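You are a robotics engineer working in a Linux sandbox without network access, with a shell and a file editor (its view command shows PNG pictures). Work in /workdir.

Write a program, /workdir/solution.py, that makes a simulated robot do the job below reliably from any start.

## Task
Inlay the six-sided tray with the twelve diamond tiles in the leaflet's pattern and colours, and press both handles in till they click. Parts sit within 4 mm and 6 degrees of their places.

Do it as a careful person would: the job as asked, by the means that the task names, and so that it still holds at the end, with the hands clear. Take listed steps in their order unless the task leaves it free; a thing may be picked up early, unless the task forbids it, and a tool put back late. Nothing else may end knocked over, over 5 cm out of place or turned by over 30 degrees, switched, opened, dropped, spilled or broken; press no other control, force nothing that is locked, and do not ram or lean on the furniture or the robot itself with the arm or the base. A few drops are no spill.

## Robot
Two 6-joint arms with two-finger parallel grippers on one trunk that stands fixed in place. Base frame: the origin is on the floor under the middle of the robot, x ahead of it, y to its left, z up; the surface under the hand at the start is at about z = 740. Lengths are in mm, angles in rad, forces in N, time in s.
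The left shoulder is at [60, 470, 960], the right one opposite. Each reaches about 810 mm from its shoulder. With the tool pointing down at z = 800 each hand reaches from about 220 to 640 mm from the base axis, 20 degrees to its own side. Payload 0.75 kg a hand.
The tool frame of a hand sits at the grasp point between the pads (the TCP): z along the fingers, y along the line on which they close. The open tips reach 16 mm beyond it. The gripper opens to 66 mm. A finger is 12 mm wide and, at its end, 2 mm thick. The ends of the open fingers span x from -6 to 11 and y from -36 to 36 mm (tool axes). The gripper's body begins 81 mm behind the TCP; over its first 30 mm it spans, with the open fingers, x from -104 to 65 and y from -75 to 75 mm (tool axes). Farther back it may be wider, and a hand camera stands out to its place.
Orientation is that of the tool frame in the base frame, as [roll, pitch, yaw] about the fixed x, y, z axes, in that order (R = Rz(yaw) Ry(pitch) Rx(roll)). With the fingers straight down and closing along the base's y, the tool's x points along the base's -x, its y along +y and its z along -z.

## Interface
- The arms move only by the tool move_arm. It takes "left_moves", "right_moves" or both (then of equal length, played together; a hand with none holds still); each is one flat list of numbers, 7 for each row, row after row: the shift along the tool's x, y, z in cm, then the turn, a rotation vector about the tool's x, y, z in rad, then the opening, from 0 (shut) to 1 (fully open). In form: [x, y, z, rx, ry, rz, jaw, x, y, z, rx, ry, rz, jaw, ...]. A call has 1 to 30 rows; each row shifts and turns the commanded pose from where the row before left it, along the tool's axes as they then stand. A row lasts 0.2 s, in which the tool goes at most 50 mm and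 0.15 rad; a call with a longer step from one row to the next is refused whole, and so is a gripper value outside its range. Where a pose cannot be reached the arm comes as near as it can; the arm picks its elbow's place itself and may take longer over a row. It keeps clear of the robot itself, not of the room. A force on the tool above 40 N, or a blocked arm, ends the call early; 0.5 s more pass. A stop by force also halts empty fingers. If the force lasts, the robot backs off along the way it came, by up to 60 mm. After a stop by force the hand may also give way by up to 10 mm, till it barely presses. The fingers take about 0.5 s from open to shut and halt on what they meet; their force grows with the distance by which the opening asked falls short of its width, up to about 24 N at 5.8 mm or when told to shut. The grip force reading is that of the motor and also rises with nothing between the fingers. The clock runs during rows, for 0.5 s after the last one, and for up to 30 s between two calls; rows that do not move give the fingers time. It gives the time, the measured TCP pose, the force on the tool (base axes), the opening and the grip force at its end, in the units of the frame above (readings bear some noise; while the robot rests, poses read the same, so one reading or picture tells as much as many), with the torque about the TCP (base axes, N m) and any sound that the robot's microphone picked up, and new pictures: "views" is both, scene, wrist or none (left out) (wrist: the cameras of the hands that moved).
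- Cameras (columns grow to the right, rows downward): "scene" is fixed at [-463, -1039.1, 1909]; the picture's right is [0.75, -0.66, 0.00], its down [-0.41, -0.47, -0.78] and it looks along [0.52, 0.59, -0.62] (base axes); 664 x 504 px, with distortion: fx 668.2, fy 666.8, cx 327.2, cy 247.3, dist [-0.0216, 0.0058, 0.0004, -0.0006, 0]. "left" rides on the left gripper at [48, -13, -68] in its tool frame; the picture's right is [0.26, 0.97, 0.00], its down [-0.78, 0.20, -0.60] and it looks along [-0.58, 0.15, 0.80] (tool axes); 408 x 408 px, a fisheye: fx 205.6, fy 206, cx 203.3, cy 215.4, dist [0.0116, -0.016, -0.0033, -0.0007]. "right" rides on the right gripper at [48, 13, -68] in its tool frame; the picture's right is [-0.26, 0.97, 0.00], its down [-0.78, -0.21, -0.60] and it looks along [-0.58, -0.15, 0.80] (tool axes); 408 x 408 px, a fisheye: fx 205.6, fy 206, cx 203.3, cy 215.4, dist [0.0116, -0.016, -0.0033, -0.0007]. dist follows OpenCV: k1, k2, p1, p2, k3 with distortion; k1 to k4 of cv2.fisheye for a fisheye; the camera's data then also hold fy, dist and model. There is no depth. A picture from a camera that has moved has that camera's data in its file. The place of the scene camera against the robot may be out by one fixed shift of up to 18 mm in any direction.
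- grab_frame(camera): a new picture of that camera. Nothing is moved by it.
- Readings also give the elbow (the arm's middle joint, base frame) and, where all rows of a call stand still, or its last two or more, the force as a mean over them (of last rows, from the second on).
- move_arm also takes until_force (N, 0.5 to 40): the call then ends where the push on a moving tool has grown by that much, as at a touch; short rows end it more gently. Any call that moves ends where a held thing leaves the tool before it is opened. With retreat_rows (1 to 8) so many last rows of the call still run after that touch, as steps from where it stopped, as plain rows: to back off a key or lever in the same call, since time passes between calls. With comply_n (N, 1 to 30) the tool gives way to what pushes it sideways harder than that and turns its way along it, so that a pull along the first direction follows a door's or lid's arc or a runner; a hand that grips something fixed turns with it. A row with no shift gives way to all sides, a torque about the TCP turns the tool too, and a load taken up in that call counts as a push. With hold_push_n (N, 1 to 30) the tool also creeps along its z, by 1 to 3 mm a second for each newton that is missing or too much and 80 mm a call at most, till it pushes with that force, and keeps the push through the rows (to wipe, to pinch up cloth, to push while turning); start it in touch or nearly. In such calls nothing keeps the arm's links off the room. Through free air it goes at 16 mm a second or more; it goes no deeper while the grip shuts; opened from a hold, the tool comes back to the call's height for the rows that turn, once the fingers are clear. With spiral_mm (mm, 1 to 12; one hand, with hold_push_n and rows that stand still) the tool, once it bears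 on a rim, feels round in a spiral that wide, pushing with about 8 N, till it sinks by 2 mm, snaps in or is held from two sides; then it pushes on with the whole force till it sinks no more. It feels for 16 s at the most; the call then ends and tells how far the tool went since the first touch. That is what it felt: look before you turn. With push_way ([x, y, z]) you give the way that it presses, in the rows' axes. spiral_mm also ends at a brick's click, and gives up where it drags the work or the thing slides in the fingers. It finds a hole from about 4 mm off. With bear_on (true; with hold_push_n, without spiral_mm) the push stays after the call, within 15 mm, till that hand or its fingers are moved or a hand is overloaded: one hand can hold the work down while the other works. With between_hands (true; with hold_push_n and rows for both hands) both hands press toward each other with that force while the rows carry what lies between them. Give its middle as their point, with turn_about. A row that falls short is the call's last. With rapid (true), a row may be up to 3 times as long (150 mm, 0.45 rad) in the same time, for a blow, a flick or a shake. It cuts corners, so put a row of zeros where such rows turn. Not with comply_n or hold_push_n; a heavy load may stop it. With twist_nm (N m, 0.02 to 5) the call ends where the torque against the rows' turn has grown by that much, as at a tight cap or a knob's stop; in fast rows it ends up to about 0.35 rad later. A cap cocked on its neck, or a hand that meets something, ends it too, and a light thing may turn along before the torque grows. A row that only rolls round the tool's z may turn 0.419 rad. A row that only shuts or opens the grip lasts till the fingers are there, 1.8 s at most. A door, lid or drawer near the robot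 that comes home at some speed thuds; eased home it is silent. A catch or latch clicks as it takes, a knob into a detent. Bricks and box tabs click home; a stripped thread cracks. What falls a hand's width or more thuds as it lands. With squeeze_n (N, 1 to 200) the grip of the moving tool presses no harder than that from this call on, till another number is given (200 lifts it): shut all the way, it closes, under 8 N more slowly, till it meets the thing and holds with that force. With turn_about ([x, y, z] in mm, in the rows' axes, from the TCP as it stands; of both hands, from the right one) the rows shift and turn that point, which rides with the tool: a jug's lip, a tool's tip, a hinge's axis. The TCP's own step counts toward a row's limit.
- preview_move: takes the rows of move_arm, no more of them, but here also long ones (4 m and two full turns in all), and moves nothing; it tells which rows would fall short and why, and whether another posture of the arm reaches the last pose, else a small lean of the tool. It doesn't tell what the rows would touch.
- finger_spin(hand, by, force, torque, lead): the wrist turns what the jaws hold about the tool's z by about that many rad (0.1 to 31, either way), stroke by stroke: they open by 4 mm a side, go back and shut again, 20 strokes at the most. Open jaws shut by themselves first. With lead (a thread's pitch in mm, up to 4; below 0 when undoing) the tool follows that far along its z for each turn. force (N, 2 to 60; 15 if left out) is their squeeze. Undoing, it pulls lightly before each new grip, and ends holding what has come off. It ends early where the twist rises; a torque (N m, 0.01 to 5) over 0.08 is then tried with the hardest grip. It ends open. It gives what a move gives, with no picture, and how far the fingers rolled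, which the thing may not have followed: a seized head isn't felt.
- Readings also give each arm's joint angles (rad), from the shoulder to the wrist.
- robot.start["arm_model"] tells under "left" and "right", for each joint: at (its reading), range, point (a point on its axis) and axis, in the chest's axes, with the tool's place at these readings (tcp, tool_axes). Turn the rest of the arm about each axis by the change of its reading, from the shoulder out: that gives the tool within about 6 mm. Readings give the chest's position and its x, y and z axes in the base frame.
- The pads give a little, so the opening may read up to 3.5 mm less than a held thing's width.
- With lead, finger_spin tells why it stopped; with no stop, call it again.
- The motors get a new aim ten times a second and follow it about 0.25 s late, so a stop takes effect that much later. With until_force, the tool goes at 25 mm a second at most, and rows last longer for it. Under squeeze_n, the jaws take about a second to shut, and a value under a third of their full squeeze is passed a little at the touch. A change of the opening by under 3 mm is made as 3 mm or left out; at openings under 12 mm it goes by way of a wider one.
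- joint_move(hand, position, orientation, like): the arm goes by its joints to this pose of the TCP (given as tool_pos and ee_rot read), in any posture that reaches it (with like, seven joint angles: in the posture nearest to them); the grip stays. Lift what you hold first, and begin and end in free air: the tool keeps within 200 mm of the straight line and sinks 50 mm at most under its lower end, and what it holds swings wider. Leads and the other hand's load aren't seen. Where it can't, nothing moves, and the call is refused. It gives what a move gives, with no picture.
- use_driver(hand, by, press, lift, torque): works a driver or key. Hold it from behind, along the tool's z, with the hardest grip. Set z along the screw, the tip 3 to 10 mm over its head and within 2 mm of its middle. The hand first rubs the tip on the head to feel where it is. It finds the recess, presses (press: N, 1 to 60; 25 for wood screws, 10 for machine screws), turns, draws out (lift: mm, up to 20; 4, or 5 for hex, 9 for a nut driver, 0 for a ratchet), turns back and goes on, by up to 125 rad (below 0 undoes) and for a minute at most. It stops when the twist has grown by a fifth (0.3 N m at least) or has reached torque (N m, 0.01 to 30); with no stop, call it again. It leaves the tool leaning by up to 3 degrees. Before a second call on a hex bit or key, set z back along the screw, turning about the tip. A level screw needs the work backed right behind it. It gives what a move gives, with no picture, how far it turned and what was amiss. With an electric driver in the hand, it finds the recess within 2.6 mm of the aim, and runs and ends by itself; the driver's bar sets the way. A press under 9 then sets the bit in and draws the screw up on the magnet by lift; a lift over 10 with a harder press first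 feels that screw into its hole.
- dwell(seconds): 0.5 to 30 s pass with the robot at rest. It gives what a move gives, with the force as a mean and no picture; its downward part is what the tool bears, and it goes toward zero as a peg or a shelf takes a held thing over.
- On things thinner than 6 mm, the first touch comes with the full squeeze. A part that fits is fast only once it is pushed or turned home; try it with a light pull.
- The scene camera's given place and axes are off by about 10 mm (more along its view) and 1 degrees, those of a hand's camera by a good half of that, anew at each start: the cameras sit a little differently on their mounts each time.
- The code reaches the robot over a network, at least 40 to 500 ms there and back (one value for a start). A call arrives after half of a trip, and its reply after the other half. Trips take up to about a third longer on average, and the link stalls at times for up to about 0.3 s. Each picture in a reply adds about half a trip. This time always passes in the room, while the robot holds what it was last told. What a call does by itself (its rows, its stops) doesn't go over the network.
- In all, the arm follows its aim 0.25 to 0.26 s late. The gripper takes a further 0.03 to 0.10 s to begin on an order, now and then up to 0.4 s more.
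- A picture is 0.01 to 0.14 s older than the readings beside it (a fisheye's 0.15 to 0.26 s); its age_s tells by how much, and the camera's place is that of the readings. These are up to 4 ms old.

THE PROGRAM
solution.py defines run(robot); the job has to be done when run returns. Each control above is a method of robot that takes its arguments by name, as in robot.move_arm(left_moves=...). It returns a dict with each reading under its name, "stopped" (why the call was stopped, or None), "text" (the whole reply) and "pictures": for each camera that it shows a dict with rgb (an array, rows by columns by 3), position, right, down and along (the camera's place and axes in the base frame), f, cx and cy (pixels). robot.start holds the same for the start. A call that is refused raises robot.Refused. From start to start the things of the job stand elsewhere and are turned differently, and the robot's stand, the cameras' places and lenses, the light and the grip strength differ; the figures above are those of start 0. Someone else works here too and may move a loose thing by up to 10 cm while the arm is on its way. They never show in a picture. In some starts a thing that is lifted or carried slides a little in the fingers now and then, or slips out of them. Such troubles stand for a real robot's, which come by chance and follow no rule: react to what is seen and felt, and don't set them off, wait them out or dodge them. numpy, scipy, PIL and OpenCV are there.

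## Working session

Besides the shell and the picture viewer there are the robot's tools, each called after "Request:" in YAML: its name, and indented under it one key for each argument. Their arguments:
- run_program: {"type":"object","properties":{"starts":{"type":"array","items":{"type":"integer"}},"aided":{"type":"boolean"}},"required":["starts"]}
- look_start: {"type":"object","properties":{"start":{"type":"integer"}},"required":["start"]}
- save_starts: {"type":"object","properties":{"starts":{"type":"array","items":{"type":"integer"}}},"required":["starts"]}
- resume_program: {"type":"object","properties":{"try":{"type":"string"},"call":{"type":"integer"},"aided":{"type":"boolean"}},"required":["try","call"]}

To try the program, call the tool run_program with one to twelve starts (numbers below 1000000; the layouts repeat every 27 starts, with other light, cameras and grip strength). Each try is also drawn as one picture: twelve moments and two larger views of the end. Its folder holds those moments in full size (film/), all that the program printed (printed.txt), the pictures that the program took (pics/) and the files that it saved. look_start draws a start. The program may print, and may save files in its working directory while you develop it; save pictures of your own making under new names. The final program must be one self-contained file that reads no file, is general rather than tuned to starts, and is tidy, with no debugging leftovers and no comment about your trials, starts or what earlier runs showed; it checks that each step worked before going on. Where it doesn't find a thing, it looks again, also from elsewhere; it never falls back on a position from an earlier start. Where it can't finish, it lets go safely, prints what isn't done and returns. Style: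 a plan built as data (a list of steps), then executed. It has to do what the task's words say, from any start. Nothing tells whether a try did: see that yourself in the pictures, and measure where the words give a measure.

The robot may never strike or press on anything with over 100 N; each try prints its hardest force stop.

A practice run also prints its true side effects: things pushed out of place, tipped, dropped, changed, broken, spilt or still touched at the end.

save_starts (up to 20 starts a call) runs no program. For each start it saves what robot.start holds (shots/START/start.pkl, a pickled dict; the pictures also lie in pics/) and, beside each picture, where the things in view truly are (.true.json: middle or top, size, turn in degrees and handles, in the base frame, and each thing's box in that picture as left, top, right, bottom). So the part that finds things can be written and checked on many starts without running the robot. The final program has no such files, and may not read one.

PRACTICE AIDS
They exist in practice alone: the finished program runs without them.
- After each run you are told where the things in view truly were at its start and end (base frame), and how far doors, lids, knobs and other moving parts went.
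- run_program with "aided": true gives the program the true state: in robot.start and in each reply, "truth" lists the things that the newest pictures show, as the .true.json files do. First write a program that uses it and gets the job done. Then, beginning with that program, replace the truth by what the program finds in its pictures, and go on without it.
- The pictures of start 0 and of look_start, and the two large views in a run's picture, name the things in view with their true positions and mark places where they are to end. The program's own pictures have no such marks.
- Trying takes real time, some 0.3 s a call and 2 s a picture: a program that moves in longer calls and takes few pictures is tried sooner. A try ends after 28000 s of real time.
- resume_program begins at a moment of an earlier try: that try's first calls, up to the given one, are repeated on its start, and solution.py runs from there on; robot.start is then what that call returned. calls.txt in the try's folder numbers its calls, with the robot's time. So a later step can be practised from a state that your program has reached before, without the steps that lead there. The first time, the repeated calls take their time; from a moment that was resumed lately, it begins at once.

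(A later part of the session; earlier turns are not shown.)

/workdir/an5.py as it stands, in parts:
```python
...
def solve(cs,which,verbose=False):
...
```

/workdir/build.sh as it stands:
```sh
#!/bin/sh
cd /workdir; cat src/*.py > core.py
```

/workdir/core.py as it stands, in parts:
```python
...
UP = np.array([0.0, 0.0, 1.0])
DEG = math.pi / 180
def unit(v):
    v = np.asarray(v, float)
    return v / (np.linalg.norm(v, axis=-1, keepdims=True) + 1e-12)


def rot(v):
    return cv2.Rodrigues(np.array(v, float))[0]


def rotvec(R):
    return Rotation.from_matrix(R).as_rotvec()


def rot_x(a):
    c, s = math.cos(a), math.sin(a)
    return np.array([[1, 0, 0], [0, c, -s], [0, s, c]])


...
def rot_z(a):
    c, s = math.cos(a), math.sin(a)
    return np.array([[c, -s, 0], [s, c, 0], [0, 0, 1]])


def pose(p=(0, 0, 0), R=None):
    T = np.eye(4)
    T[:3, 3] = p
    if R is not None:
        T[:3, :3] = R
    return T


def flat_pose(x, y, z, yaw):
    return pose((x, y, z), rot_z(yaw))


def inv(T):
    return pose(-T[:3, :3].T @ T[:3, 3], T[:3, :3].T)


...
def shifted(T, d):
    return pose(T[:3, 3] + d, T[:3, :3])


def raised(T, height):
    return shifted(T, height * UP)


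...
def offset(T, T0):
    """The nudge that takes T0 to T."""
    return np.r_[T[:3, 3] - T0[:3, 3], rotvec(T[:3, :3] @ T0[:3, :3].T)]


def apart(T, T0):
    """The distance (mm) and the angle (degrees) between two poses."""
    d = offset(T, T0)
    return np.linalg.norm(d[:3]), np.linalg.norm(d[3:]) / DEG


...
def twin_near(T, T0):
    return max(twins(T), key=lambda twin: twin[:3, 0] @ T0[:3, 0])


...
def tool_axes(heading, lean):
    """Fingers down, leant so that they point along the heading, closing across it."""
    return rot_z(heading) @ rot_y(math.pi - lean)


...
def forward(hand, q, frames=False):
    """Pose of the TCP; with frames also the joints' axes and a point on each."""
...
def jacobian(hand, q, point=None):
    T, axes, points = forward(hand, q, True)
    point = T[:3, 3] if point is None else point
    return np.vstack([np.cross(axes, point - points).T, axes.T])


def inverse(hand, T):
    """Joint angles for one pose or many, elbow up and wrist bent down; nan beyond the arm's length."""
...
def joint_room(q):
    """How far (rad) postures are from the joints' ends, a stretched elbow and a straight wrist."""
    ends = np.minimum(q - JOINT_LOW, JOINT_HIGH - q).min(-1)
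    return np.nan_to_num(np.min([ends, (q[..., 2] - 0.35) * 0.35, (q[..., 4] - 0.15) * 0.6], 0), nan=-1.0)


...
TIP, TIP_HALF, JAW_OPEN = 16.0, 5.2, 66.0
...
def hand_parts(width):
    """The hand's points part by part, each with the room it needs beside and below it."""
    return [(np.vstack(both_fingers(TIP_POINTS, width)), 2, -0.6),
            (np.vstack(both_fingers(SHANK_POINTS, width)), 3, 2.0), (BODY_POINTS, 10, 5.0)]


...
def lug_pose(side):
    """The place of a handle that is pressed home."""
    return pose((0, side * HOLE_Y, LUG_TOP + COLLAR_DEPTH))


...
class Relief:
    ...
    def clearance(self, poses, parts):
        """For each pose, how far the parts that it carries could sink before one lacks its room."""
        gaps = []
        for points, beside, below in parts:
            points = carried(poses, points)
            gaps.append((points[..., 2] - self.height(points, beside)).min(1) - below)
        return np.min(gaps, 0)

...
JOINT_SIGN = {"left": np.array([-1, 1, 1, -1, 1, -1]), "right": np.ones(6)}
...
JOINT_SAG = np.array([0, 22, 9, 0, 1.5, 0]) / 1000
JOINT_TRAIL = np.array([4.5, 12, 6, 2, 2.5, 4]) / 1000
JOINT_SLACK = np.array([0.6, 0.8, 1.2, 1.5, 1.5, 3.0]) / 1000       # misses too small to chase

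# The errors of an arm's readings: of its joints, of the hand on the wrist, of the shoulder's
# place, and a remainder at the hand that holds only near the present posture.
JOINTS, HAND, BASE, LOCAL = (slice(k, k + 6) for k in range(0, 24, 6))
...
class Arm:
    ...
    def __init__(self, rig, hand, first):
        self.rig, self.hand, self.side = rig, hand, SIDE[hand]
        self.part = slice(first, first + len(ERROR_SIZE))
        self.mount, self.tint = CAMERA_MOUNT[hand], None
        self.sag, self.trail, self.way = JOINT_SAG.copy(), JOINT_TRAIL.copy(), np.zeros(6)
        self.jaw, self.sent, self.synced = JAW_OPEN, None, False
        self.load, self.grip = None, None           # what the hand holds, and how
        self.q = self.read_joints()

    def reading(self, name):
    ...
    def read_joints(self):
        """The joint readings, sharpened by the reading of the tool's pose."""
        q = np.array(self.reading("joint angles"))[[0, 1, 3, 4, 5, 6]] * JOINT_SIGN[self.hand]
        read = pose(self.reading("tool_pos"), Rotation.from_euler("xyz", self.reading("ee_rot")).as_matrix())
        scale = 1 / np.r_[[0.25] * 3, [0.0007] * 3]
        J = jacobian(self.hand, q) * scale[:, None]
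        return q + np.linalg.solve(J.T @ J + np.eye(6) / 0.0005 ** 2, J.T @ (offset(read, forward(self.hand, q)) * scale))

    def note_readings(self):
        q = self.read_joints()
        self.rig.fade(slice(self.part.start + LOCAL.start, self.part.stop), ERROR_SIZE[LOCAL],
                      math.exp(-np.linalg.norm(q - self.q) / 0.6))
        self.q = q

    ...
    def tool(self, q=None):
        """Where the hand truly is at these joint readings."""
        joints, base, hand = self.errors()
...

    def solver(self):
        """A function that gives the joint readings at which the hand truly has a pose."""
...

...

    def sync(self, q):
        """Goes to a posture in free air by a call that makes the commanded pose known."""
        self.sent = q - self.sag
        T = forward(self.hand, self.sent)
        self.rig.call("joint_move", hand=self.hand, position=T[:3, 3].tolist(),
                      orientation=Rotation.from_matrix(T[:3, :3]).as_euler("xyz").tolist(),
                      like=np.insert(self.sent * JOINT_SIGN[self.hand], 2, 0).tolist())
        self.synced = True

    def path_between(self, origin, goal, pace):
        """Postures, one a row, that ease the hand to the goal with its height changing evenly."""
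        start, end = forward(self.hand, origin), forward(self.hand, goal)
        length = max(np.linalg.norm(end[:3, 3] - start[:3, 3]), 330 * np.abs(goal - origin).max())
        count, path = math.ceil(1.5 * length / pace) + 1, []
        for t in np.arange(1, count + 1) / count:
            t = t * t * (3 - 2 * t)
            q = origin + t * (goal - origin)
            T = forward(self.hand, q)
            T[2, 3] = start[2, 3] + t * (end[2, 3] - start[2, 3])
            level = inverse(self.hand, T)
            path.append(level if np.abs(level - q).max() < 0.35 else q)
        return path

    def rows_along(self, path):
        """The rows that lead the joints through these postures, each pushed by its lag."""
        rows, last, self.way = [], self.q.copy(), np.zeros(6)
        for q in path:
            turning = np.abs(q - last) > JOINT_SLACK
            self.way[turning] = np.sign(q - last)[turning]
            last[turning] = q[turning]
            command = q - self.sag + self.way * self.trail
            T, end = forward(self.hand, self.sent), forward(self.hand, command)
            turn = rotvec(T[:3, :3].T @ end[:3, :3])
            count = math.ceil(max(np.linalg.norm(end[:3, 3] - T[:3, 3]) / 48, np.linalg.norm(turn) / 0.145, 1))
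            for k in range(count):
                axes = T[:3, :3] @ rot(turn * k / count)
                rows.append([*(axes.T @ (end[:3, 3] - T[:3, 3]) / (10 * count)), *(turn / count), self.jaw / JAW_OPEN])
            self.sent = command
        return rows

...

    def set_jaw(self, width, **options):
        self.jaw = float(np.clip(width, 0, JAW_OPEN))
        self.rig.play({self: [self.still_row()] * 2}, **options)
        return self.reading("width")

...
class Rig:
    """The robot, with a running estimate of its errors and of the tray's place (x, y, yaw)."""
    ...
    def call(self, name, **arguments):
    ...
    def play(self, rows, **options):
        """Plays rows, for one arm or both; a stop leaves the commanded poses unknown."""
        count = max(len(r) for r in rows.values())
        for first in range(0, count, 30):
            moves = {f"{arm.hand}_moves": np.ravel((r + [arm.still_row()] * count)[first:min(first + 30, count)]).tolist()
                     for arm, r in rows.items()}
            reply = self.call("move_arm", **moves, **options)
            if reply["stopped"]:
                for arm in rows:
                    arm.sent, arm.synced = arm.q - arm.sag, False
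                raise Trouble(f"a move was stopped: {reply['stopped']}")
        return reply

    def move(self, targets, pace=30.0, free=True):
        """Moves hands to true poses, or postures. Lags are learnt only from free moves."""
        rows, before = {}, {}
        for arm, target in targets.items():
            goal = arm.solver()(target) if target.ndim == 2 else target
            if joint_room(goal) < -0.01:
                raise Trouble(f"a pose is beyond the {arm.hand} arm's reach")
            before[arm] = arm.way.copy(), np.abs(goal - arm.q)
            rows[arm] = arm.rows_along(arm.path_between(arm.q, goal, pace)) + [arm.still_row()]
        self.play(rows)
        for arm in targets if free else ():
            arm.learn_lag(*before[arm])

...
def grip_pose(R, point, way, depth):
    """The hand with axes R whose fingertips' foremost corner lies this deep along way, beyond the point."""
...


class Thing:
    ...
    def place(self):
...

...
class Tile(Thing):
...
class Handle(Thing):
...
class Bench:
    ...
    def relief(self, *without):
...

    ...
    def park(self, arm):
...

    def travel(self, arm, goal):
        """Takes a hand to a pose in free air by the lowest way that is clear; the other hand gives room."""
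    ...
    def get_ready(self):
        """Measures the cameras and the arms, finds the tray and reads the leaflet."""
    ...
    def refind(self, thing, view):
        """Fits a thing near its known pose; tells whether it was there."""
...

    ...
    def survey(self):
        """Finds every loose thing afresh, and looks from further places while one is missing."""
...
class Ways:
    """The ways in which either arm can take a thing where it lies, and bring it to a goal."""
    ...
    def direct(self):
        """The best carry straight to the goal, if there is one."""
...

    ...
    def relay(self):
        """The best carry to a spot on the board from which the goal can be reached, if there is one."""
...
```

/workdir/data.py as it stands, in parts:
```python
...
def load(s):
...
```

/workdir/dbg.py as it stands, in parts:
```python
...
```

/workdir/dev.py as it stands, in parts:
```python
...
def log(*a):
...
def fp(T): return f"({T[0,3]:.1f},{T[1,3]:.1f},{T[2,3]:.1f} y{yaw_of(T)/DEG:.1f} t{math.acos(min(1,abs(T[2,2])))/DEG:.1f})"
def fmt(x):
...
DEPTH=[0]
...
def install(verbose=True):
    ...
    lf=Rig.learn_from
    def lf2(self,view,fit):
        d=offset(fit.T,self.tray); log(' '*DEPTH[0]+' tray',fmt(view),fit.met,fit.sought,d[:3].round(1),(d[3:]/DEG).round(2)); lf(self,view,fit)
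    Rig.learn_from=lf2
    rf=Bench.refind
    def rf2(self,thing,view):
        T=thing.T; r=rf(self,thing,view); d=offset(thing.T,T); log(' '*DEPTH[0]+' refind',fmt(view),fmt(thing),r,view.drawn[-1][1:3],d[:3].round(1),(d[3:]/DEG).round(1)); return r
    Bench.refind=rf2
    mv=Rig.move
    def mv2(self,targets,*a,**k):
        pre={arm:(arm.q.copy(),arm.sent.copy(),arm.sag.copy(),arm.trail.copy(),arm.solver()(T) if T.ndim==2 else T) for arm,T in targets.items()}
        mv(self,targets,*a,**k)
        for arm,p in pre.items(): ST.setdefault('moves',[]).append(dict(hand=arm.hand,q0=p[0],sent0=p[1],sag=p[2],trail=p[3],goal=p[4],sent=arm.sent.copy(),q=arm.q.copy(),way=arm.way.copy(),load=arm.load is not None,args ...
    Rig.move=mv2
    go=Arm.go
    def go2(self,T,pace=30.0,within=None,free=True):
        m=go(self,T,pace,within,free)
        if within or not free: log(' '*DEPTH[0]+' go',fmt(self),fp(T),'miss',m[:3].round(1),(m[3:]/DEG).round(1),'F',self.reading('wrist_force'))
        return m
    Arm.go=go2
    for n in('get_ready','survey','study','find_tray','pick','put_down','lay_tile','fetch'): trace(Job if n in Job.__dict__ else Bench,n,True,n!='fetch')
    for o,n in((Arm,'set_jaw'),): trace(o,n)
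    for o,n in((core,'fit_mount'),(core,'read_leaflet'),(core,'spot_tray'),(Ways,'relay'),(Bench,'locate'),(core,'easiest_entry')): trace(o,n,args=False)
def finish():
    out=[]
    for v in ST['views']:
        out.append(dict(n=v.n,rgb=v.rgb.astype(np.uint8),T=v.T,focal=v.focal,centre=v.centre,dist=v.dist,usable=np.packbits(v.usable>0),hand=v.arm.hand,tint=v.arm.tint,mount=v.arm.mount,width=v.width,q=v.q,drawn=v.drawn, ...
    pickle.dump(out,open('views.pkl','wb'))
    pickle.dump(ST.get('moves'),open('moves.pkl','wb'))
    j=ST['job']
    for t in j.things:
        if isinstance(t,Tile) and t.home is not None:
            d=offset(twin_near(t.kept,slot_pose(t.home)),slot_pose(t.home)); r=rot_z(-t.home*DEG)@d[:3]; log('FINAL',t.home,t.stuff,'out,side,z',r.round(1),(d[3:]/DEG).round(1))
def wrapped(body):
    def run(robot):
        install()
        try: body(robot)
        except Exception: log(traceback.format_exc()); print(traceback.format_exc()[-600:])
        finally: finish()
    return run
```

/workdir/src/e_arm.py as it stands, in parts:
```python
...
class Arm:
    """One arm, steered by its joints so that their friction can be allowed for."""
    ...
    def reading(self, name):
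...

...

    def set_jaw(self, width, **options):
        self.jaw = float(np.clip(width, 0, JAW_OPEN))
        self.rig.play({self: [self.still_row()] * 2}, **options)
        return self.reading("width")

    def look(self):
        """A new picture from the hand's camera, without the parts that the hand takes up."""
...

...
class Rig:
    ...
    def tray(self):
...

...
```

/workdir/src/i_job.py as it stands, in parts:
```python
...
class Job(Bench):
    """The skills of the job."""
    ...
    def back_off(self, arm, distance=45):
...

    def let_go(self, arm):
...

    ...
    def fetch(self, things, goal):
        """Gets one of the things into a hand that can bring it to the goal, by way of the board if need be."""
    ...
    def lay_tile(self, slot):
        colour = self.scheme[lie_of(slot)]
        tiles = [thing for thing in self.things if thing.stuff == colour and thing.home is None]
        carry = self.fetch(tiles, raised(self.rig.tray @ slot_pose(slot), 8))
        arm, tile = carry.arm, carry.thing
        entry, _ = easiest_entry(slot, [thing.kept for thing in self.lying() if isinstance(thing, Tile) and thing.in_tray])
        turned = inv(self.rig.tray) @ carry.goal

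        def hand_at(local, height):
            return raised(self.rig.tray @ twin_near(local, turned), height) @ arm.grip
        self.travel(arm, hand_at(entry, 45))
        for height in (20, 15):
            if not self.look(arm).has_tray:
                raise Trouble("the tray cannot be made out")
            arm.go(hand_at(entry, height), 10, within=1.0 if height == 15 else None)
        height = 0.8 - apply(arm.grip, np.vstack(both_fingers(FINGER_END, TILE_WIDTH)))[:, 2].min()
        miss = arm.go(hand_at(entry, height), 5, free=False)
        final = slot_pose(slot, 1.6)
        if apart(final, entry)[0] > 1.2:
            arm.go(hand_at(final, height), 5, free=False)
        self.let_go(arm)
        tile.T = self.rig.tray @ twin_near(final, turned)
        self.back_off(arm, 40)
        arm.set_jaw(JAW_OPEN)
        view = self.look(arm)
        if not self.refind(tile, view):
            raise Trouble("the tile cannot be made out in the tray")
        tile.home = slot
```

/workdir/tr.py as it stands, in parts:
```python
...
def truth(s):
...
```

```bash
cd /workdir && cp core.py core_old.py && python - <<'E'
import re
s=open('src/e_arm.py').read()
s=s.replace('''JOINT_SLACK = np.array([0.6, 0.8, 1.2, 1.5, 1.5, 3.0]) / 1000       # misses too small to chase
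''','''JOINT_SLACK = np.array([0.6, 0.8, 1.2, 1.5, 1.5, 3.0]) / 1000       # misses too small to chase
LAG_DOUBT = np.r_[np.array([2, 10, 8, 2, 3, 2]) / 1000, 0.4 * JOINT_TRAIL]      # of the sag and of the trail
SCATTER = np.r_[[0.5] * 3, [0.005] * 3]                             # each move ends so far off its command
''')
s=s.replace('''        self.sag, self.trail, self.way = JOINT_SAG.copy(), JOINT_TRAIL.copy(), np.zeros(6)
        self.jaw, self.sent, self.synced = JAW_OPEN, None, False
        self.load, self.grip = None, None           # what the hand holds, and how
        self.q = self.read_joints()
''','''        self.lag, self.lag_doubt, self.way = np.r_[JOINT_SAG, JOINT_TRAIL], np.diag(LAG_DOUBT ** 2), np.zeros(6)
        self.load, self.grip = None, None           # what the hand holds, and how
        self.jaw, self.q = JAW_OPEN, self.read_joints()
        self.lose_track()
''')
a=s.index('    def sync(self, q):'); b=s.index('    def path_between')
s=s[:a]+'''    def lose_track(self):
        """After a call that moved the commanded pose by itself, it can only be guessed."""
        self.lag[:6], self.lag_doubt[:6], self.lag_doubt[:, :6] = JOINT_SAG, 0, 0
        self.lag_doubt[:6, :6] = np.diag(4 * LAG_DOUBT[:6] ** 2)
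        self.command, self.synced = forward(self.hand, self.q - JOINT_SAG), False

    def sync(self, q):
        """Goes to a posture in free air by a call that makes the commanded pose known."""
        self.lose_track()
        self.command = forward(self.hand, q - JOINT_SAG)
        self.rig.call("joint_move", hand=self.hand, position=self.command[:3, 3].tolist(),
                      orientation=Rotation.from_matrix(self.command[:3, :3]).as_euler("xyz").tolist(),
                      like=np.insert((q - JOINT_SAG) * JOINT_SIGN[self.hand], 2, 0).tolist())
        self.synced = True

'''+s[b:]
a=s.index('    def rows_along'); b=s.index('    def set_jaw')
s=s[:a]+'''    def rows_to(self, end):
        """The rows that take the commanded pose to this one, in the steps that the robot accepts."""
        shift, turn = apart(end, self.command)
        rows, count = [], math.ceil(max(shift / 48, turn * DEG / 0.145, 1))
        for left in range(count, 0, -1):
            step = inv(self.command) @ end
            shift, turn = (step[:3, 3] / left).round(1), (rotvec(step[:3, :3]) / left).round(4)
            rows.append([*(shift / 10), *turn, self.jaw / JAW_OPEN])
            self.command = self.command @ pose(shift, rot(turn))
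        return rows

    def rows_along(self, path):
        """The rows that lead the joints through these postures, each pushed by its lag."""
        rows, last, self.way = [], self.q.copy(), np.zeros(6)
        for q in path:
            turning = np.abs(q - last) > JOINT_SLACK
            self.way[turning] = np.sign(q - last)[turning]
            last[turning] = q[turning]
            rows += self.rows_to(forward(self.hand, q - self.lag[:6] + self.way * self.lag[6:]))
        return rows

    def still_row(self):
        return [0, 0, 0, 0, 0, 0, self.jaw / JAW_OPEN]

    def learn_lag(self, moved):
        """Takes up how far off their commands the joints just driven came to rest."""
        self.lag_doubt += np.diag(LAG_DOUBT ** 2 * min(0.01 + moved, 1.0) * np.repeat([1, 0.3], 6))
        miss, driven = self.q - inverse(self.hand, self.command), self.way != 0
        scatter = np.linalg.solve(jacobian(self.hand, self.q), np.diag(SCATTER))
        noise = scatter @ scatter.T
        noise = (noise + np.diag(0.3 * noise.diagonal() + 1e-6))[driven][:, driven]
        H = np.c_[np.eye(6), -np.diag(self.way)][driven]
        if np.isfinite(miss).all():
            gain = self.lag_doubt @ H.T @ np.linalg.inv(H @ self.lag_doubt @ H.T + noise)
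            self.lag += gain @ (miss[driven] - H @ self.lag)
            self.lag_doubt -= gain @ H @ self.lag_doubt
            self.lag[6:] = np.clip(self.lag[6:], 0.3 * JOINT_TRAIL, 1.8 * JOINT_TRAIL)

    def go(self, T, pace=30.0, free=True):
        """Moves the hand to a true pose, and tells by what nudge it still misses it."""
        self.rig.move({self: T}, pace, free)
        return offset(T, self.tool())

'''+s[b:]
s=s.replace('''                    arm.sent, arm.synced = arm.q - arm.sag, False
''','''                    arm.lose_track()
''')
s=s.replace("before[arm] = arm.way.copy(), np.abs(goal - arm.q)","moved[arm] = np.linalg.norm(goal - arm.q)").replace("rows, before = {}, {}","rows, moved = {}, {}").replace("arm.learn_lag(*before[arm])","arm.learn_lag(moved[arm])")
open('src/e_arm.py','w').write(s)
E
./build.sh; cat > solution.py <<'E'
import sys,pickle; sys.path.insert(0,'/workdir')
import core,core_old
import numpy as np
def run(robot):
    out=[]
    for name,c in (('old',core_old),('new',core)):
        rig=c.Rig(robot)
        if name=='new': rig.now=last; [a.note_readings() for a in rig.arms]
        for arm in rig.arms: arm.sync(arm.solver()(c.pose((340,470*arm.side,980),c.tool_axes(0,0))))
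        arm=rig.arms[0]; rng=np.random.default_rng(1); D=c.DEG
        P=[((540,98,850),-116,15),((580,25,850),-90,0+10),((446,49,850),180,20),((410,25,850),-90,0),((500,-20,850),-60,25),((495,150,880),-90,70)]
        for rep in range(3):
          for i,(p,h,l) in enumerate(P):
            T=c.pose(p,c.tool_axes(h*D,l*D))
            if i==1: T=c.pose(p,c.tool_axes(-60*D,30*D))
            if i==2: T=c.pose(p,c.tool_axes(0,20*D))
            if c.joint_room(arm.solver()(c.raised(T,45)))<0.02: continue
            arm.go(c.shifted(c.raised(T,45),(-60,120,0)),45); arm.go(c.raised(T,45),40)
            ms=[]
            for hgt,sg in ((22,1.5),(17,0.6),(13.5,0.2),(6,0)):
                T=c.shifted(T,np.r_[rng.normal(size=2)*sg,0]); ms.append(arm.go(c.raised(T,hgt),10 if hgt>20 else 5))
            out.append((name,i,np.array(ms),arm.q.copy()))
        last=rig.now
    pickle.dump(out,open('data.pkl','wb'))
E
cat > an8.py <<'E'
import pickle,sys,glob,numpy as np
np.set_printoptions(precision=1,suppress=True,linewidth=220)
for d in sorted(glob.glob(f'runs/{sys.argv[1]}*')):
  D=pickle.load(open(d+'/data.pkl','rb'))
  for name in dict.fromkeys(x[0] for x in D):
    M=np.array([x[2] for x in D if x[0]==name]); I=np.array([x[1] for x in D if x[0]==name])
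    lat=np.linalg.norm(M[:,:,:2],axis=2)
    print(d,name,'lat rms',np.sqrt((lat**2).mean(0)).round(2),'z mean',M[:,:,2].mean(0),'sd',M[:,:,2].std(0),'yaw',(M[:,:,5].std(0)*57.3).round(2),'by pose',{int(i):round(float(np.sqrt((lat[I==i,2:]**2).mean())),1) for i in set(I)})
E
```

```text
(no output)
```

Request:
run_program:
  starts: [20,9]
  aided: true

```text
start 20: the program ran to its end; ended at 398 s after 152 calls; force stops 0; side effects: none; picture: runs/016_start20/film.png
truly, at the start (base frame, mm): cream diamond tile middle [350.0, 257.0, 761.0], turned -86.0 degrees; cream diamond tile middle [560.0, -173.0, 761.0], turned -90.0 degrees; cream diamond tile middle [448.0, 377.0, 761.0], turned -88.0 degrees; cream diamond tile middle [448.0, -327.0, 761.0], turned -93.0 degrees; green diamond tile middle [438.0, -207.0, 761.0], turned -95.0 degrees; green diamond tile middle [522.0, 421.0, 761.0], turned 94.0 degrees; green diamond tile middle [576.0, -400.0, 761.0], turned 3.0 degrees; green diamond tile middle [339.0, 380.0, 761.0], turned 7.0 degrees; blue diamond tile middle [633.0, 446.0, 761.0], turned 18.0 degrees; blue diamond tile middle [350.0, -207.0, 761.0], turned -93.0 degrees; blue diamond tile middle [438.0, 257.0, 761.0], turned -86.0 degrees; blue diamond tile middle [333.0, -364.0, 761.0], turned -100.0 degrees; brass handle middle [715.0, 317.0, 747.0], turned -10.0 degrees; brass handle middle [610.0, -305.0, 781.0], turned 0.0 degrees; six-sided tray middle [495.0, 25.0, 765.0], turned -90.0 degrees; inlay carrying board middle [475.0, 25.0, 753.0], turned -90.0 degrees
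truly, at the end (base frame, mm): cream diamond tile middle [350.0, 257.0, 761.0], turned -86.0 degrees; cream diamond tile middle [560.0, -173.0, 761.0], turned -90.0 degrees; cream diamond tile middle [448.0, 377.0, 761.0], turned -88.0 degrees; cream diamond tile middle [448.0, -327.0, 761.0], turned -93.0 degrees; green diamond tile middle [438.0, -207.0, 761.0], turned -95.0 degrees; green diamond tile middle [522.0, 421.0, 761.0], turned 94.0 degrees; green diamond tile middle [576.0, -400.0, 761.0], turned 3.0 degrees; green diamond tile middle [339.0, 380.0, 761.0], turned 7.0 degrees; blue diamond tile middle [633.0, 446.0, 761.0], turned 18.0 degrees; blue diamond tile middle [350.0, -207.0, 761.0], turned -93.0 degrees; blue diamond tile middle [438.0, 257.0, 761.0], turned -86.0 degrees; blue diamond tile middle [333.0, -364.0, 761.0], turned -100.0 degrees; brass handle middle [715.0, 317.0, 747.0], turned -10.0 degrees; brass handle middle [610.0, -305.0, 781.0], turned 0.0 degrees; six-sided tray middle [495.0, 25.0, 765.0], turned -90.0 degrees; inlay carrying board middle [475.0, 25.0, 753.0], turned -90.0 degrees

start 9: the program ran to its end; ended at 350 s after 152 calls; force stops 0; side effects: none; picture: runs/016_start9/film.png
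truly, at the start (base frame, mm): cream diamond tile middle [309.0, 265.0, 761.0], turned -69.0 degrees; cream diamond tile middle [540.0, -144.0, 761.0], turned 153.0 degrees; cream diamond tile middle [448.0, 427.0, 761.0], turned -88.0 degrees; cream diamond tile middle [448.0, -277.0, 761.0], turned -93.0 degrees; green diamond tile middle [438.0, -157.0, 761.0], turned -95.0 degrees; green diamond tile middle [526.0, 307.0, 761.0], turned -88.0 degrees; green diamond tile middle [536.0, -277.0, 761.0], turned -93.0 degrees; green diamond tile middle [324.0, 468.0, 761.0], turned 33.0 degrees; blue diamond tile middle [550.0, 470.0, 761.0], turned -25.0 degrees; blue diamond tile middle [350.0, -157.0, 761.0], turned -93.0 degrees; blue diamond tile middle [438.0, 307.0, 761.0], turned -86.0 degrees; blue diamond tile middle [355.0, -326.0, 761.0], turned -112.0 degrees; brass handle middle [621.0, 323.0, 762.0], turned -87.0 degrees; brass handle middle [631.0, -300.0, 762.0], turned -40.0 degrees; six-sided tray middle [495.0, 75.0, 765.0], turned -90.0 degrees; inlay carrying board middle [475.0, 75.0, 753.0], turned -90.0 degrees
truly, at the end (base frame, mm): cream diamond tile middle [309.0, 265.0, 761.0], turned -69.0 degrees; cream diamond tile middle [540.0, -144.0, 761.0], turned 153.0 degrees; cream diamond tile middle [448.0, 427.0, 761.0], turned -88.0 degrees; cream diamond tile middle [448.0, -277.0, 761.0], turned -93.0 degrees; green diamond tile middle [438.0, -157.0, 761.0], turned -95.0 degrees; green diamond tile middle [526.0, 307.0, 761.0], turned -88.0 degrees; green diamond tile middle [536.0, -277.0, 761.0], turned -93.0 degrees; green diamond tile middle [324.0, 468.0, 761.0], turned 33.0 degrees; blue diamond tile middle [550.0, 470.0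, 761.0], turned -25.0 degrees; blue diamond tile middle [350.0, -157.0, 761.0], turned -93.0 degrees; blue diamond tile middle [438.0, 307.0, 761.0], turned -86.0 degrees; blue diamond tile middle [355.0, -326.0, 761.0], turned -112.0 degrees; brass handle middle [621.0, 323.0, 762.0], turned -87.0 degrees; brass handle middle [631.0, -300.0, 762.0], turned -40.0 degrees; six-sided tray middle [495.0, 75.0, 765.0], turned -90.0 degrees; inlay carrying board middle [475.0, 75.0, 753.0], turned -90.0 degrees
```

```bash
cd /workdir && python an8.py 016
```

```text
runs/016_start20 old lat rms [1.2 0.8 0.8 1.3] z mean [-0.1  0.5  0.1 -0.3] sd [1.  1.2 1.6 1.9] yaw [0.2 0.1 0.1 0.1] by pose {2: 1.4, 3: 0.8, 4: 1.2, 5: 0.7}
runs/016_start20 new lat rms [1.4 1.  0.7 1. ] z mean [-0.2  0.5  0.4  0.3] sd [0.9 1.1 1.  1.4] yaw [0.2 0.1 0.1 0.1] by pose {2: 0.8, 3: 0.9, 4: 1.1, 5: 0.7}
runs/016_start9 old lat rms [1.2 1.3 1.3 1.5] z mean [ 0.8  1.8 -0.8  0.5] sd [1.8 2.  2.2 2.3] yaw [0.1 0.2 0.2 0.2] by pose {2: 1.6, 3: 1.9, 4: 1.1, 5: 1.0}
runs/016_start9 new lat rms [1.4 1.4 1.2 1.1] z mean [0.8 1.4 0.8 0.7] sd [2.3 1.8 1.7 1.1] yaw [0.1 0.1 0.1 0.2] by pose {2: 1.1, 3: 1.2, 4: 1.3, 5: 1.0}
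```

```bash
cd /workdir && python - <<'E'
s=open('src/e_arm.py').read()
s=s.replace('''    def set_jaw(self, width''','''    def press(self, force, rows=3, **options):
        """Lets the hand creep straight down till it bears on something with this force."""
        way = forward(self.hand, self.solver()(raised(self.tool(), -5)))[:3, 3] - forward(self.hand, self.q)[:3, 3]
        reply = self.rig.call("move_arm", **{f"{self.hand}_moves": self.still_row() * rows}, hold_push_n=force,
                              push_way=(unit(way) @ self.command[:3, :3]).round(3).tolist(), **options)
        self.lose_track()
        return reply

    def set_jaw(self, width''')
open('src/e_arm.py','w').write(s)
s=open('src/i_job.py').read()
s=s.replace(", within=1.0 if height == 15 else None","")
open('src/i_job.py','w').write(s)
s=open('dev.py').read()
a=s.index("    mv=Rig.move"); b=s.index("    for n in('get_ready'")
s=s[:a]+'''    go=Arm.go
    def go2(self,T,pace=30.0,free=True):
        m=go(self,T,pace,free)
        if pace<=10 or not free: log(' '*DEPTH[0]+' go',fmt(self),fp(T),'miss',m[:3].round(1),(m[3:]/DEG).round(1),'F',self.reading('wrist_force'))
        return m
    Arm.go=go2
    pr=Arm.press
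    def pr2(self,force,*a,**k):
        T=self.tool(); t=self.rig.now['clock']; r=pr(self,force,*a,**k); d=offset(self.tool(),T)
        log(' '*DEPTH[0]+' press',force,k,f"{r['clock']-t:.1f}s went",d[:3].round(1),(d[3:]/DEG).round(1),'F',self.reading('wrist_force'),'w',self.reading('width'),[l for l in r['text'].split('\\n') if not l.startswith(('clock','left_','right_','chest','left joints','right joints'))]); return r
    Arm.press=pr2
'''+s[b:]
s=s.replace("    pickle.dump(ST.get('moves'),open('moves.pkl','wb'))\n","")
s=s.replace("def wrapped(body):",'''def truth(j,name='handle'):
    r=j.rig.robot.grab_frame(camera='scene'); T=r.get('truth') or []
    if isinstance(T,dict): T=T.get('things',[])
    log('TRUTH',[(x['name'][:9],x['centre'],x['yaw'],x['tilt']) for x in T if name in x['name'] or 'tray' in x['name']])
def wrapped(body):''')
open('dev.py','w').write(s)
E
./build.sh; cat > solution.py <<'E'
import sys; sys.path.insert(0,'/workdir')
from dev import *
def body(robot):
    j=Job(robot); j.get_ready(); j.survey()
    for t in j.things[-2:]: log('THING',fmt(t))
    for side in (1,-1):
        hs=[t for t in j.things if isinstance(t,Handle) and t.home is None]
        carry=j.fetch(hs,raised(j.rig.tray@lug_pose(side),3)); arm,h=carry.arm,carry.thing
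        turned=inv(j.rig.tray)@carry.goal
        def hand_at(height): return raised(j.rig.tray@twin_near(lug_pose(side),turned),height)@arm.grip
        j.travel(arm,raised(carry.goal@carry.grip.T,45))
        for height in (24,16,11):
            j.look(arm); arm.go(hand_at(height),10 if height>20 else 5)
        j.look(arm); truth(j)
        def where(): d=offset(arm.tool()@inv(arm.grip),j.rig.tray@twin_near(lug_pose(side),turned)); log('handle off',d[:3].round(1),(d[3:]/DEG).round(1))
        where()
        arm.press(4); where(); j.look(arm); where(); truth(j)
        arm.press(10,spiral_mm=4); where(); j.look(arm); where(); truth(j)
        j.let_go(arm); j.back_off(arm); truth(j); h.home=side
        j.refind(h,j.look(arm))
        arm.jaw=0
        T=j.rig.tray@lug_pose(side); R=tool_axes(-side*90*DEG,0)
        j.travel(arm,pose(T[:3,3]+(TIP+6+25)*UP,R)); arm.go(pose(T[:3,3]+(TIP+6+12)*UP,R),10)
        for f in (8,16,25):
            arm.press(f,6); log('tip z',(arm.tool()[2,3]-T[2,3]-TIP-6).round(1)); truth(j)
        j.back_off(arm)
    for a in j.arms: j.park(a)
run=wrapped(body)
E
```

```text
(no output)
```

Request:
run_program:
  starts: [9]
  aided: true

```text
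start 9: the program ran to its end; ended at 117 s after 55 calls; force stops 0; side effects: none; picture: runs/017_start9/film.png
truly, at the start (base frame, mm): cream diamond tile middle [309.0, 265.0, 761.0], turned -69.0 degrees; cream diamond tile middle [540.0, -144.0, 761.0], turned 153.0 degrees; cream diamond tile middle [448.0, 427.0, 761.0], turned -88.0 degrees; cream diamond tile middle [448.0, -277.0, 761.0], turned -93.0 degrees; green diamond tile middle [438.0, -157.0, 761.0], turned -95.0 degrees; green diamond tile middle [526.0, 307.0, 761.0], turned -88.0 degrees; green diamond tile middle [536.0, -277.0, 761.0], turned -93.0 degrees; green diamond tile middle [324.0, 468.0, 761.0], turned 33.0 degrees; blue diamond tile middle [550.0, 470.0, 761.0], turned -25.0 degrees; blue diamond tile middle [350.0, -157.0, 761.0], turned -93.0 degrees; blue diamond tile middle [438.0, 307.0, 761.0], turned -86.0 degrees; blue diamond tile middle [355.0, -326.0, 761.0], turned -112.0 degrees; brass handle middle [621.0, 323.0, 762.0], turned -87.0 degrees; brass handle middle [631.0, -300.0, 762.0], turned -40.0 degrees; six-sided tray middle [495.0, 75.0, 765.0], turned -90.0 degrees; inlay carrying board middle [475.0, 75.0, 753.0], turned -90.0 degrees
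truly, at the end (base frame, mm): cream diamond tile middle [309.0, 265.0, 761.0], turned -69.0 degrees; cream diamond tile middle [540.0, -144.0, 761.0], turned 153.0 degrees; cream diamond tile middle [448.0, 427.0, 761.0], turned -88.0 degrees; cream diamond tile middle [448.0, -277.0, 761.0], turned -93.0 degrees; green diamond tile middle [438.0, -157.0, 761.0], turned -95.0 degrees; green diamond tile middle [526.0, 307.0, 761.0], turned -88.0 degrees; green diamond tile middle [536.0, -277.0, 761.0], turned -93.0 degrees; green diamond tile middle [324.0, 468.0, 761.0], turned 33.0 degrees; blue diamond tile middle [550.0, 470.0, 761.0], turned -25.0 degrees; blue diamond tile middle [350.0, -157.0, 761.0], turned -93.0 degrees; blue diamond tile middle [438.0, 307.0, 761.0], turned -86.0 degrees; blue diamond tile middle [355.0, -326.0, 761.0], turned -112.0 degrees; brass handle middle [621.0, 323.0, 762.0], turned -87.0 degrees; brass handle middle [631.0, -300.0, 762.0], turned -40.0 degrees; tray leaflet middle [766.0, 74.0, 873.0], turned -90.0 degrees; six-sided tray middle [495.0, 75.0, 765.0], turned -90.0 degrees
Traceback (most recent call last):
  File "/workdir/dev.py", line 106, in run
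    try: body(robot)
         ~~~~^^^^^^^
  File "solution.py", line 8, in body
    carry=j.fetch(hs,raised(j.rig.tray@lug_pose(side),3)); arm,h=carry.arm,carry.thing
  File "/workdir/dev.py", line 32, in g
    try: r=f(*a,**k)
           ~^^^^^^^^
  File "/workdir/core.py", line 1652, in fetch
    raise Trouble(f"no {things[0]} can be brought to its place")
core.Trouble: no handle can be brought to its place
```

```bash
cd /workdir && sed -n '/THING/,$p' runs/017*/log.txt | cut -c1-330
```

```text
117 THING brass(641.2,-310.0,761.9 y49.7 t89.6)
117 THING brass(617.0,310.5,761.8 y2.5 t87.7)
117 > fetch 
117  < relay  = None 
117  < relay  = None 
117 ! fetch Trouble('no handle can be brought to its place')
117 Traceback (most recent call last):
  File "/workdir/dev.py", line 106, in run
    try: body(robot)
         ~~~~^^^^^^^
  File "solution.py", line 8, in body
    carry=j.fetch(hs,raised(j.rig.tray@lug_pose(side),3)); arm,h=carry.arm,carry.thing
  File "/workdir/dev.py", line 32, in g
    try: r=f(*a,**k)
           ~^^^^^^^^
  File "/workdir/core.py", line 1652, in fetch
    raise Trouble(f"no {things[0]} can be brought to its place")
core.Trouble: no handle can be brought to its place
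```

```bash
cd /workdir && cat tr.py | head -20; cat > fake.py <<'E'
import pickle,types
from core import *
from tr import truth
def handle_pose(x,flip=0):
    """truth: yaw 0 = bar along y; centre of bounding box"""
    best=None
    for s in (1,-1):
        R=rot_z((x['yaw']-90)*DEG)@rot_x(s*x['tilt']*DEG)
        T=pose(np.array(x['centre'])+R@np.array([0,0,16.5]),R)
        if s==(1 if not flip else -1): best=T
    return best
def make(s,pull=0,flip=0):
    robot=types.SimpleNamespace(start=pickle.load(open(f'/workdir/shots/{s}/start.pkl','rb')))
    j=Job(robot); T=truth(s); tr=[x for x in T if x['name']=='six-sided tray'][0]
    j.rig.state[:3]=[tr['centre'][0]-pull,tr['centre'][1],0]; j.board=j.rig.tray@pose((-20,0,0)); j.leaflet=flat_pose(tr['centre'][0]+290,tr['centre'][1],740,0)
    for x in T:
        if 'tile' in x['name']: j.things.append(Tile(j.rig,x['name'].split()[0],flat_pose(x['centre'][0]-pull,x['centre'][1],x['centre'][2]+6,x['yaw']*DEG)))
        if 'handle' in x['name']: j.things.append(Handle(j.rig,'brass',shifted(handle_pose(x,flip),(-pull,0,0))))
    return j
E
python - <<'E'
from fake import *
from dev import fp
j=make(9)
for h in j.things:
    if isinstance(h,Handle):
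        print(fp(h.T),h.T[:3,2].round(2))
        for side in (1,-1):
            w=Ways(j,h,raised(j.rig.tray@lug_pose(side),3))
            print(side,{a.hand:int(np.isfinite(c).sum()) for a,c in w.take.items()},{(a.hand,k):int(np.isfinite(c).sum()) for (a,k),c in w.bring.items()})
goal=raised(j.rig.tray@lug_pose(1),3); rel=j.relief()
for turn in (50,60,70,80):
  for back in (0,math.pi):
    for s in (1,-1):
      R=rot_x(s*turn*DEG)@tool_axes(back,0); G=goal@grip_pose(R,np.zeros(3),rot_x(s*turn*DEG)@-UP,5)
      print(s*turn,back,G[:3,2].round(2),[round(float(joint_room(a.solver()(G))),2) for a in j.arms],[round(float(rel.clearance(G[None],[p])[0]),1) for p in hand_parts(24)])
E
```

```text
import json,glob,pickle
def truth(s):
    best=[]
    for c in ['scene','left','right']:
        t=json.load(open(f'shots/{s}/pics/000_{c}.true.json'))['things']
        for x in t:
            if not any(y['name']==x['name'] and y['centre']==x['centre'] for y in best): best.append(x)
    return best
if __name__=='__main__':
  for s in range(30):
    T=truth(s)
    print('start',s,len(T),end=' ')
    for x in T:
        if 'tile' not in x['name']: print(x['name'].split()[-1],[int(v) for v in x['centre']],int(x['yaw']),x['tilt'],[int(v) for v in x['foot_top_z']],end=' | ')
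    print()
    print('    ',' '.join(f"{x['name'][0]}({x['centre'][0]:.0f},{x['centre'][1]:.0f},{x['centre'][2]:.0f};{x['yaw']:.0f}{'/T%d'%x['tilt'] if x['tilt'] else ''})" for x in T if 'tile' in x['name']))
(620.1,339.5,761.7 y-177.0 t89.0) [-0.05  1.   -0.02]
1 {'left': 17, 'right': 0} {('left', 0): 279, ('left', 1): 279, ('right', 0): 0, ('right', 1): 0}
-1 {'left': 17, 'right': 0} {('left', 0): 53, ('left', 1): 53, ('right', 0): 143, ('right', 1): 143}
(618.4,-289.4,761.7 y-130.0 t89.0) [-0.77  0.64 -0.02]
1 {'left': 0, 'right': 9} {('left', 0): 279, ('left', 1): 279, ('right', 0): 0, ('right', 1): 0}
-1 {'left': 0, 'right': 9} {('left', 0): 53, ('left', 1): 53, ('right', 0): 143, ('right', 1): 143}
50 0 [ 0.    0.77 -0.64] [-1.0, -1.0] [20.0, 19.7, 29.9]
-50 0 [ 0.   -0.77 -0.64] [0.46, -1.0] [20.0, 20.6, 35.6]
50 3.141592653589793 [-0.    0.77 -0.64] [-1.0, -1.0] [20.0, 19.7, 29.9]
-50 3.141592653589793 [-0.   -0.77 -0.64] [0.47, -1.0] [20.0, 20.6, 37.9]
60 0 [ 0.    0.87 -0.5 ] [-1.0, -1.0] [19.4, 17.1, 9.2]
-60 0 [ 0.   -0.87 -0.5 ] [0.46, -1.0] [19.4, 17.1, 15.0]
60 3.141592653589793 [-0.    0.87 -0.5 ] [-1.0, -1.0] [19.4, 17.1, 9.2]
-60 3.141592653589793 [-0.   -0.87 -0.5 ] [0.47, -1.0] [19.4, 17.1, 17.2]
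70 0 [ 0.    0.94 -0.34] [-1.0, -1.0] [18.1, 12.1, -10.8]
-70 0 [ 0.   -0.94 -0.34] [0.39, -1.0] [18.1, 11.6, -5.0]
70 3.141592653589793 [-0.    0.94 -0.34] [-1.0, -1.0] [18.1, 12.1, -10.8]
-70 3.141592653589793 [-0.   -0.94 -0.34] [0.41, -1.0] [18.1, 14.4, -2.8]
80 0 [ 0.    0.98 -0.17] [-1.0, -1.0] [17.1, 2.0, -29.7]
-80 0 [ 0.   -0.98 -0.17] [0.3, -1.0] [17.1, -2.0, -23.9]
80 3.141592653589793 [-0.    0.98 -0.17] [-1.0, -1.0] [17.1, 2.0, -29.7]
-80 3.141592653589793 [-0.   -0.98 -0.17] [0.31, -1.0] [17.1, -2.0, -21.7]
```

```bash
cd /workdir && sed -i 's/raised(j.rig.tray@lug_pose(side),3)/raised(j.rig.tray@lug_pose(side),10)/' solution.py && python - <<'E'
from fake import *
from dev import fp,fmt
for s in range(27):
  j=make(s,pull=0); tx=j.rig.tray[0,3]
  if tx>500: j=make(s,pull=tx-495)
  keep=[t for t in j.things]; j.things=[t for t in j.things if isinstance(t,Handle)]
  o=[]
  for h in j.things:
        side=np.sign(h.place[1]-j.rig.tray[1,3])
        w=Ways(j,h,raised(j.rig.tray@lug_pose(side),5)); c=w.direct(); r=None if c else w.relay()
        def d(c): 
            H=c.thing.T@c.grip.T; G=c.goal@c.grip.T; return f"{c.cost:.1f} w{c.grip.width:.0f} {math.acos(-H[2,2])/DEG:.0f}>{math.acos(-G[2,2])/DEG:.0f}"
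        o.append('direct '+d(c) if c else 'relay '+d(r) if r else 'NONE')
  print(s,o)
E
```

```text
0 ['NONE', 'direct 1.1 w12 10>50']
1 ['NONE', 'relay 2.1 w12 19>18']
2 ['relay 2.5 w12 21>21', 'direct 1.2 w12 21>70']
3 ['direct 0.3 w12 10>10', 'direct 2.3 w8 19>60']
4 ['direct 0.4 w12 46>40', 'direct 1.2 w12 21>70']
5 ['relay 2.6 w8 19>18', 'NONE']
6 ['direct 1.3 w12 21>70', 'direct 1.5 w12 23>70']
7 ['NONE', 'direct 0.8 w12 3>60']
8 ['NONE', 'relay 1.8 w8 28>9']
9 ['direct 2.3 w8 31>60', 'direct 2.5 w8 31>60']
10 ['direct 2.3 w8 31>60', 'direct 0.3 w12 10>10']
11 ['NONE', 'NONE']
12 ['NONE', 'direct 0.4 w12 30>30']
13 ['direct 1.5 w12 10>70', 'direct 2.4 w8 31>60']
14 ['relay 2.2 w12 19>18', 'NONE']
15 ['direct 0.8 w12 4>60', 'NONE']
16 ['NONE', 'direct 0.7 w12 10>70']
17 ['relay 2.2 w8 29>28', 'NONE']
18 ['relay 2.5 w8 26>9', 'direct 1.2 w12 19>70']
19 ['relay 2.6 w8 19>18', 'NONE']
20 ['direct 1.4 w12 21>70', 'direct 0.3 w12 20>20']
21 ['direct 0.3 w12 10>10', 'direct 0.6 w12 32>61']
22 ['NONE', 'relay 1.8 w12 21>21']
23 ['NONE', 'direct 2.2 w8 31>60']
24 ['direct 0.3 w12 20>20', 'direct 2.4 w8 31>60']
25 ['direct 0.8 w12 0>60', 'direct 0.7 w12 0>60']
26 ['direct 1.1 w12 13>50', 'direct 2.3 w8 25>60']
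```

Request:
run_program:
  starts: [9]
  aided: true

```text
start 9: the program ran to its end; ended at 117 s after 55 calls; force stops 0; side effects: none; picture: runs/018_start9/film.png
truly, at the start (base frame, mm): cream diamond tile middle [309.0, 265.0, 761.0], turned -69.0 degrees; cream diamond tile middle [540.0, -144.0, 761.0], turned 153.0 degrees; cream diamond tile middle [448.0, 427.0, 761.0], turned -88.0 degrees; cream diamond tile middle [448.0, -277.0, 761.0], turned -93.0 degrees; green diamond tile middle [438.0, -157.0, 761.0], turned -95.0 degrees; green diamond tile middle [526.0, 307.0, 761.0], turned -88.0 degrees; green diamond tile middle [536.0, -277.0, 761.0], turned -93.0 degrees; green diamond tile middle [324.0, 468.0, 761.0], turned 33.0 degrees; blue diamond tile middle [550.0, 470.0, 761.0], turned -25.0 degrees; blue diamond tile middle [350.0, -157.0, 761.0], turned -93.0 degrees; blue diamond tile middle [438.0, 307.0, 761.0], turned -86.0 degrees; blue diamond tile middle [355.0, -326.0, 761.0], turned -112.0 degrees; brass handle middle [621.0, 323.0, 762.0], turned -87.0 degrees; brass handle middle [631.0, -300.0, 762.0], turned -40.0 degrees; six-sided tray middle [495.0, 75.0, 765.0], turned -90.0 degrees; inlay carrying board middle [475.0, 75.0, 753.0], turned -90.0 degrees
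truly, at the end (base frame, mm): cream diamond tile middle [309.0, 265.0, 761.0], turned -69.0 degrees; cream diamond tile middle [540.0, -144.0, 761.0], turned 153.0 degrees; cream diamond tile middle [448.0, 427.0, 761.0], turned -88.0 degrees; cream diamond tile middle [448.0, -277.0, 761.0], turned -93.0 degrees; green diamond tile middle [438.0, -157.0, 761.0], turned -95.0 degrees; green diamond tile middle [526.0, 307.0, 761.0], turned -88.0 degrees; green diamond tile middle [536.0, -277.0, 761.0], turned -93.0 degrees; green diamond tile middle [324.0, 468.0, 761.0], turned 33.0 degrees; blue diamond tile middle [550.0, 470.0, 761.0], turned -25.0 degrees; blue diamond tile middle [350.0, -157.0, 761.0], turned -93.0 degrees; blue diamond tile middle [438.0, 307.0, 761.0], turned -86.0 degrees; blue diamond tile middle [355.0, -326.0, 761.0], turned -112.0 degrees; brass handle middle [621.0, 323.0, 762.0], turned -87.0 degrees; brass handle middle [631.0, -300.0, 762.0], turned -40.0 degrees; tray leaflet middle [766.0, 74.0, 873.0], turned -90.0 degrees; six-sided tray middle [495.0, 75.0, 765.0], turned -90.0 degrees
Traceback (most recent call last):
  File "/workdir/dev.py", line 106, in run
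    try: body(robot)
         ~~~~^^^^^^^
  File "solution.py", line 8, in body
    carry=j.fetch(hs,raised(j.rig.tray@lug_pose(side),10)); arm,h=carry.arm,carry.thing
  File "/workdir/dev.py", line 32, in g
    try: r=f(*a,**k)
           ~^^^^^^^^
  File "/workdir/core.py", line 1652, in fetch
    raise Trouble(f"no {things[0]} can be brought to its place")
core.Trouble: no handle can be brought to its place
```

```bash
cd /workdir && sed -n '/THING/,$p' runs/018*/log.txt | cut -c1-330
```

```text
117 THING brass(641.4,-309.8,762.2 y49.6 t88.5)
117 THING brass(616.9,309.6,760.0 y3.1 t83.6)
117 > fetch 
117  < relay  = None 
117  < relay  = None 
117 ! fetch Trouble('no handle can be brought to its place')
117 Traceback (most recent call last):
  File "/workdir/dev.py", line 106, in run
    try: body(robot)
         ~~~~^^^^^^^
  File "solution.py", line 8, in body
    carry=j.fetch(hs,raised(j.rig.tray@lug_pose(side),10)); arm,h=carry.arm,carry.thing
  File "/workdir/dev.py", line 32, in g
    try: r=f(*a,**k)
           ~^^^^^^^^
  File "/workdir/core.py", line 1652, in fetch
    raise Trouble(f"no {things[0]} can be brought to its place")
core.Trouble: no handle can be brought to its place
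```

```bash
cd /workdir && cp solution.py exp_handle.py && cat > solution.py <<'E'
import sys; sys.path.insert(0,'/workdir')
from dev import *
def body(robot):
    j=Job(robot); j.get_ready(); L,R=j.arms; j.park(L); j.park(R)
    for a,b in ((L,R),):
        s=a.side
        for back in (0,math.pi):
          H=pose((430,60*s,900),tool_axes(0,0)@rot_z(math.pi/2+back))
          a.go(H,40)
          b.go(pose((430,-110*s,960),tool_axes(90*s*DEG,75*DEG)),40)
          for w in (66,14):
            a.set_jaw(w); v=b.look(); v.truth=dict(H=a.tool(),w=a.reading('width'))
          j.park(b) if 0 else b.go(pose((400,-250*s,960),tool_axes(90*s*DEG,45*DEG)),40)
    j.park(R); j.park(L)
run=wrapped(body)
E
```

```text
(no output)
```

Request:
run_program:
  starts: [9]
  aided: true

```text
start 9: the program ran to its end; ended at 96 s after 41 calls; force stops 0; side effects: none; picture: runs/019_start9/film.png
truly, at the start (base frame, mm): cream diamond tile middle [309.0, 265.0, 761.0], turned -69.0 degrees; cream diamond tile middle [540.0, -144.0, 761.0], turned 153.0 degrees; cream diamond tile middle [448.0, 427.0, 761.0], turned -88.0 degrees; cream diamond tile middle [448.0, -277.0, 761.0], turned -93.0 degrees; green diamond tile middle [438.0, -157.0, 761.0], turned -95.0 degrees; green diamond tile middle [526.0, 307.0, 761.0], turned -88.0 degrees; green diamond tile middle [536.0, -277.0, 761.0], turned -93.0 degrees; green diamond tile middle [324.0, 468.0, 761.0], turned 33.0 degrees; blue diamond tile middle [550.0, 470.0, 761.0], turned -25.0 degrees; blue diamond tile middle [350.0, -157.0, 761.0], turned -93.0 degrees; blue diamond tile middle [438.0, 307.0, 761.0], turned -86.0 degrees; blue diamond tile middle [355.0, -326.0, 761.0],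 turned -112.0 degrees; brass handle middle [621.0, 323.0, 762.0], turned -87.0 degrees; brass handle middle [631.0, -300.0, 762.0], turned -40.0 degrees; six-sided tray middle [495.0, 75.0, 765.0], turned -90.0 degrees; inlay carrying board middle [475.0, 75.0, 753.0], turned -90.0 degrees
truly, at the end (base frame, mm): cream diamond tile middle [309.0, 265.0, 761.0], turned -69.0 degrees; cream diamond tile middle [540.0, -144.0, 761.0], turned 153.0 degrees; cream diamond tile middle [448.0, 427.0, 761.0], turned -88.0 degrees; cream diamond tile middle [448.0, -277.0, 761.0], turned -93.0 degrees; green diamond tile middle [438.0, -157.0, 761.0], turned -95.0 degrees; green diamond tile middle [526.0, 307.0, 761.0], turned -88.0 degrees; green diamond tile middle [536.0, -277.0, 761.0], turned -93.0 degrees; green diamond tile middle [324.0, 468.0, 761.0], turned 33.0 degrees; blue diamond tile middle [550.0, 470.0, 761.0], turned -25.0 degrees; blue diamond tile middle [350.0, -157.0, 761.0], turned -93.0 degrees; blue diamond tile middle [438.0, 307.0, 761.0], turned -86.0 degrees; blue diamond tile middle [355.0, -326.0, 761.0], turned -112.0 degrees; brass handle middle [621.0, 323.0, 762.0], turned -87.0 degrees; brass handle middle [631.0, -300.0, 762.0], turned -40.0 degrees
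```

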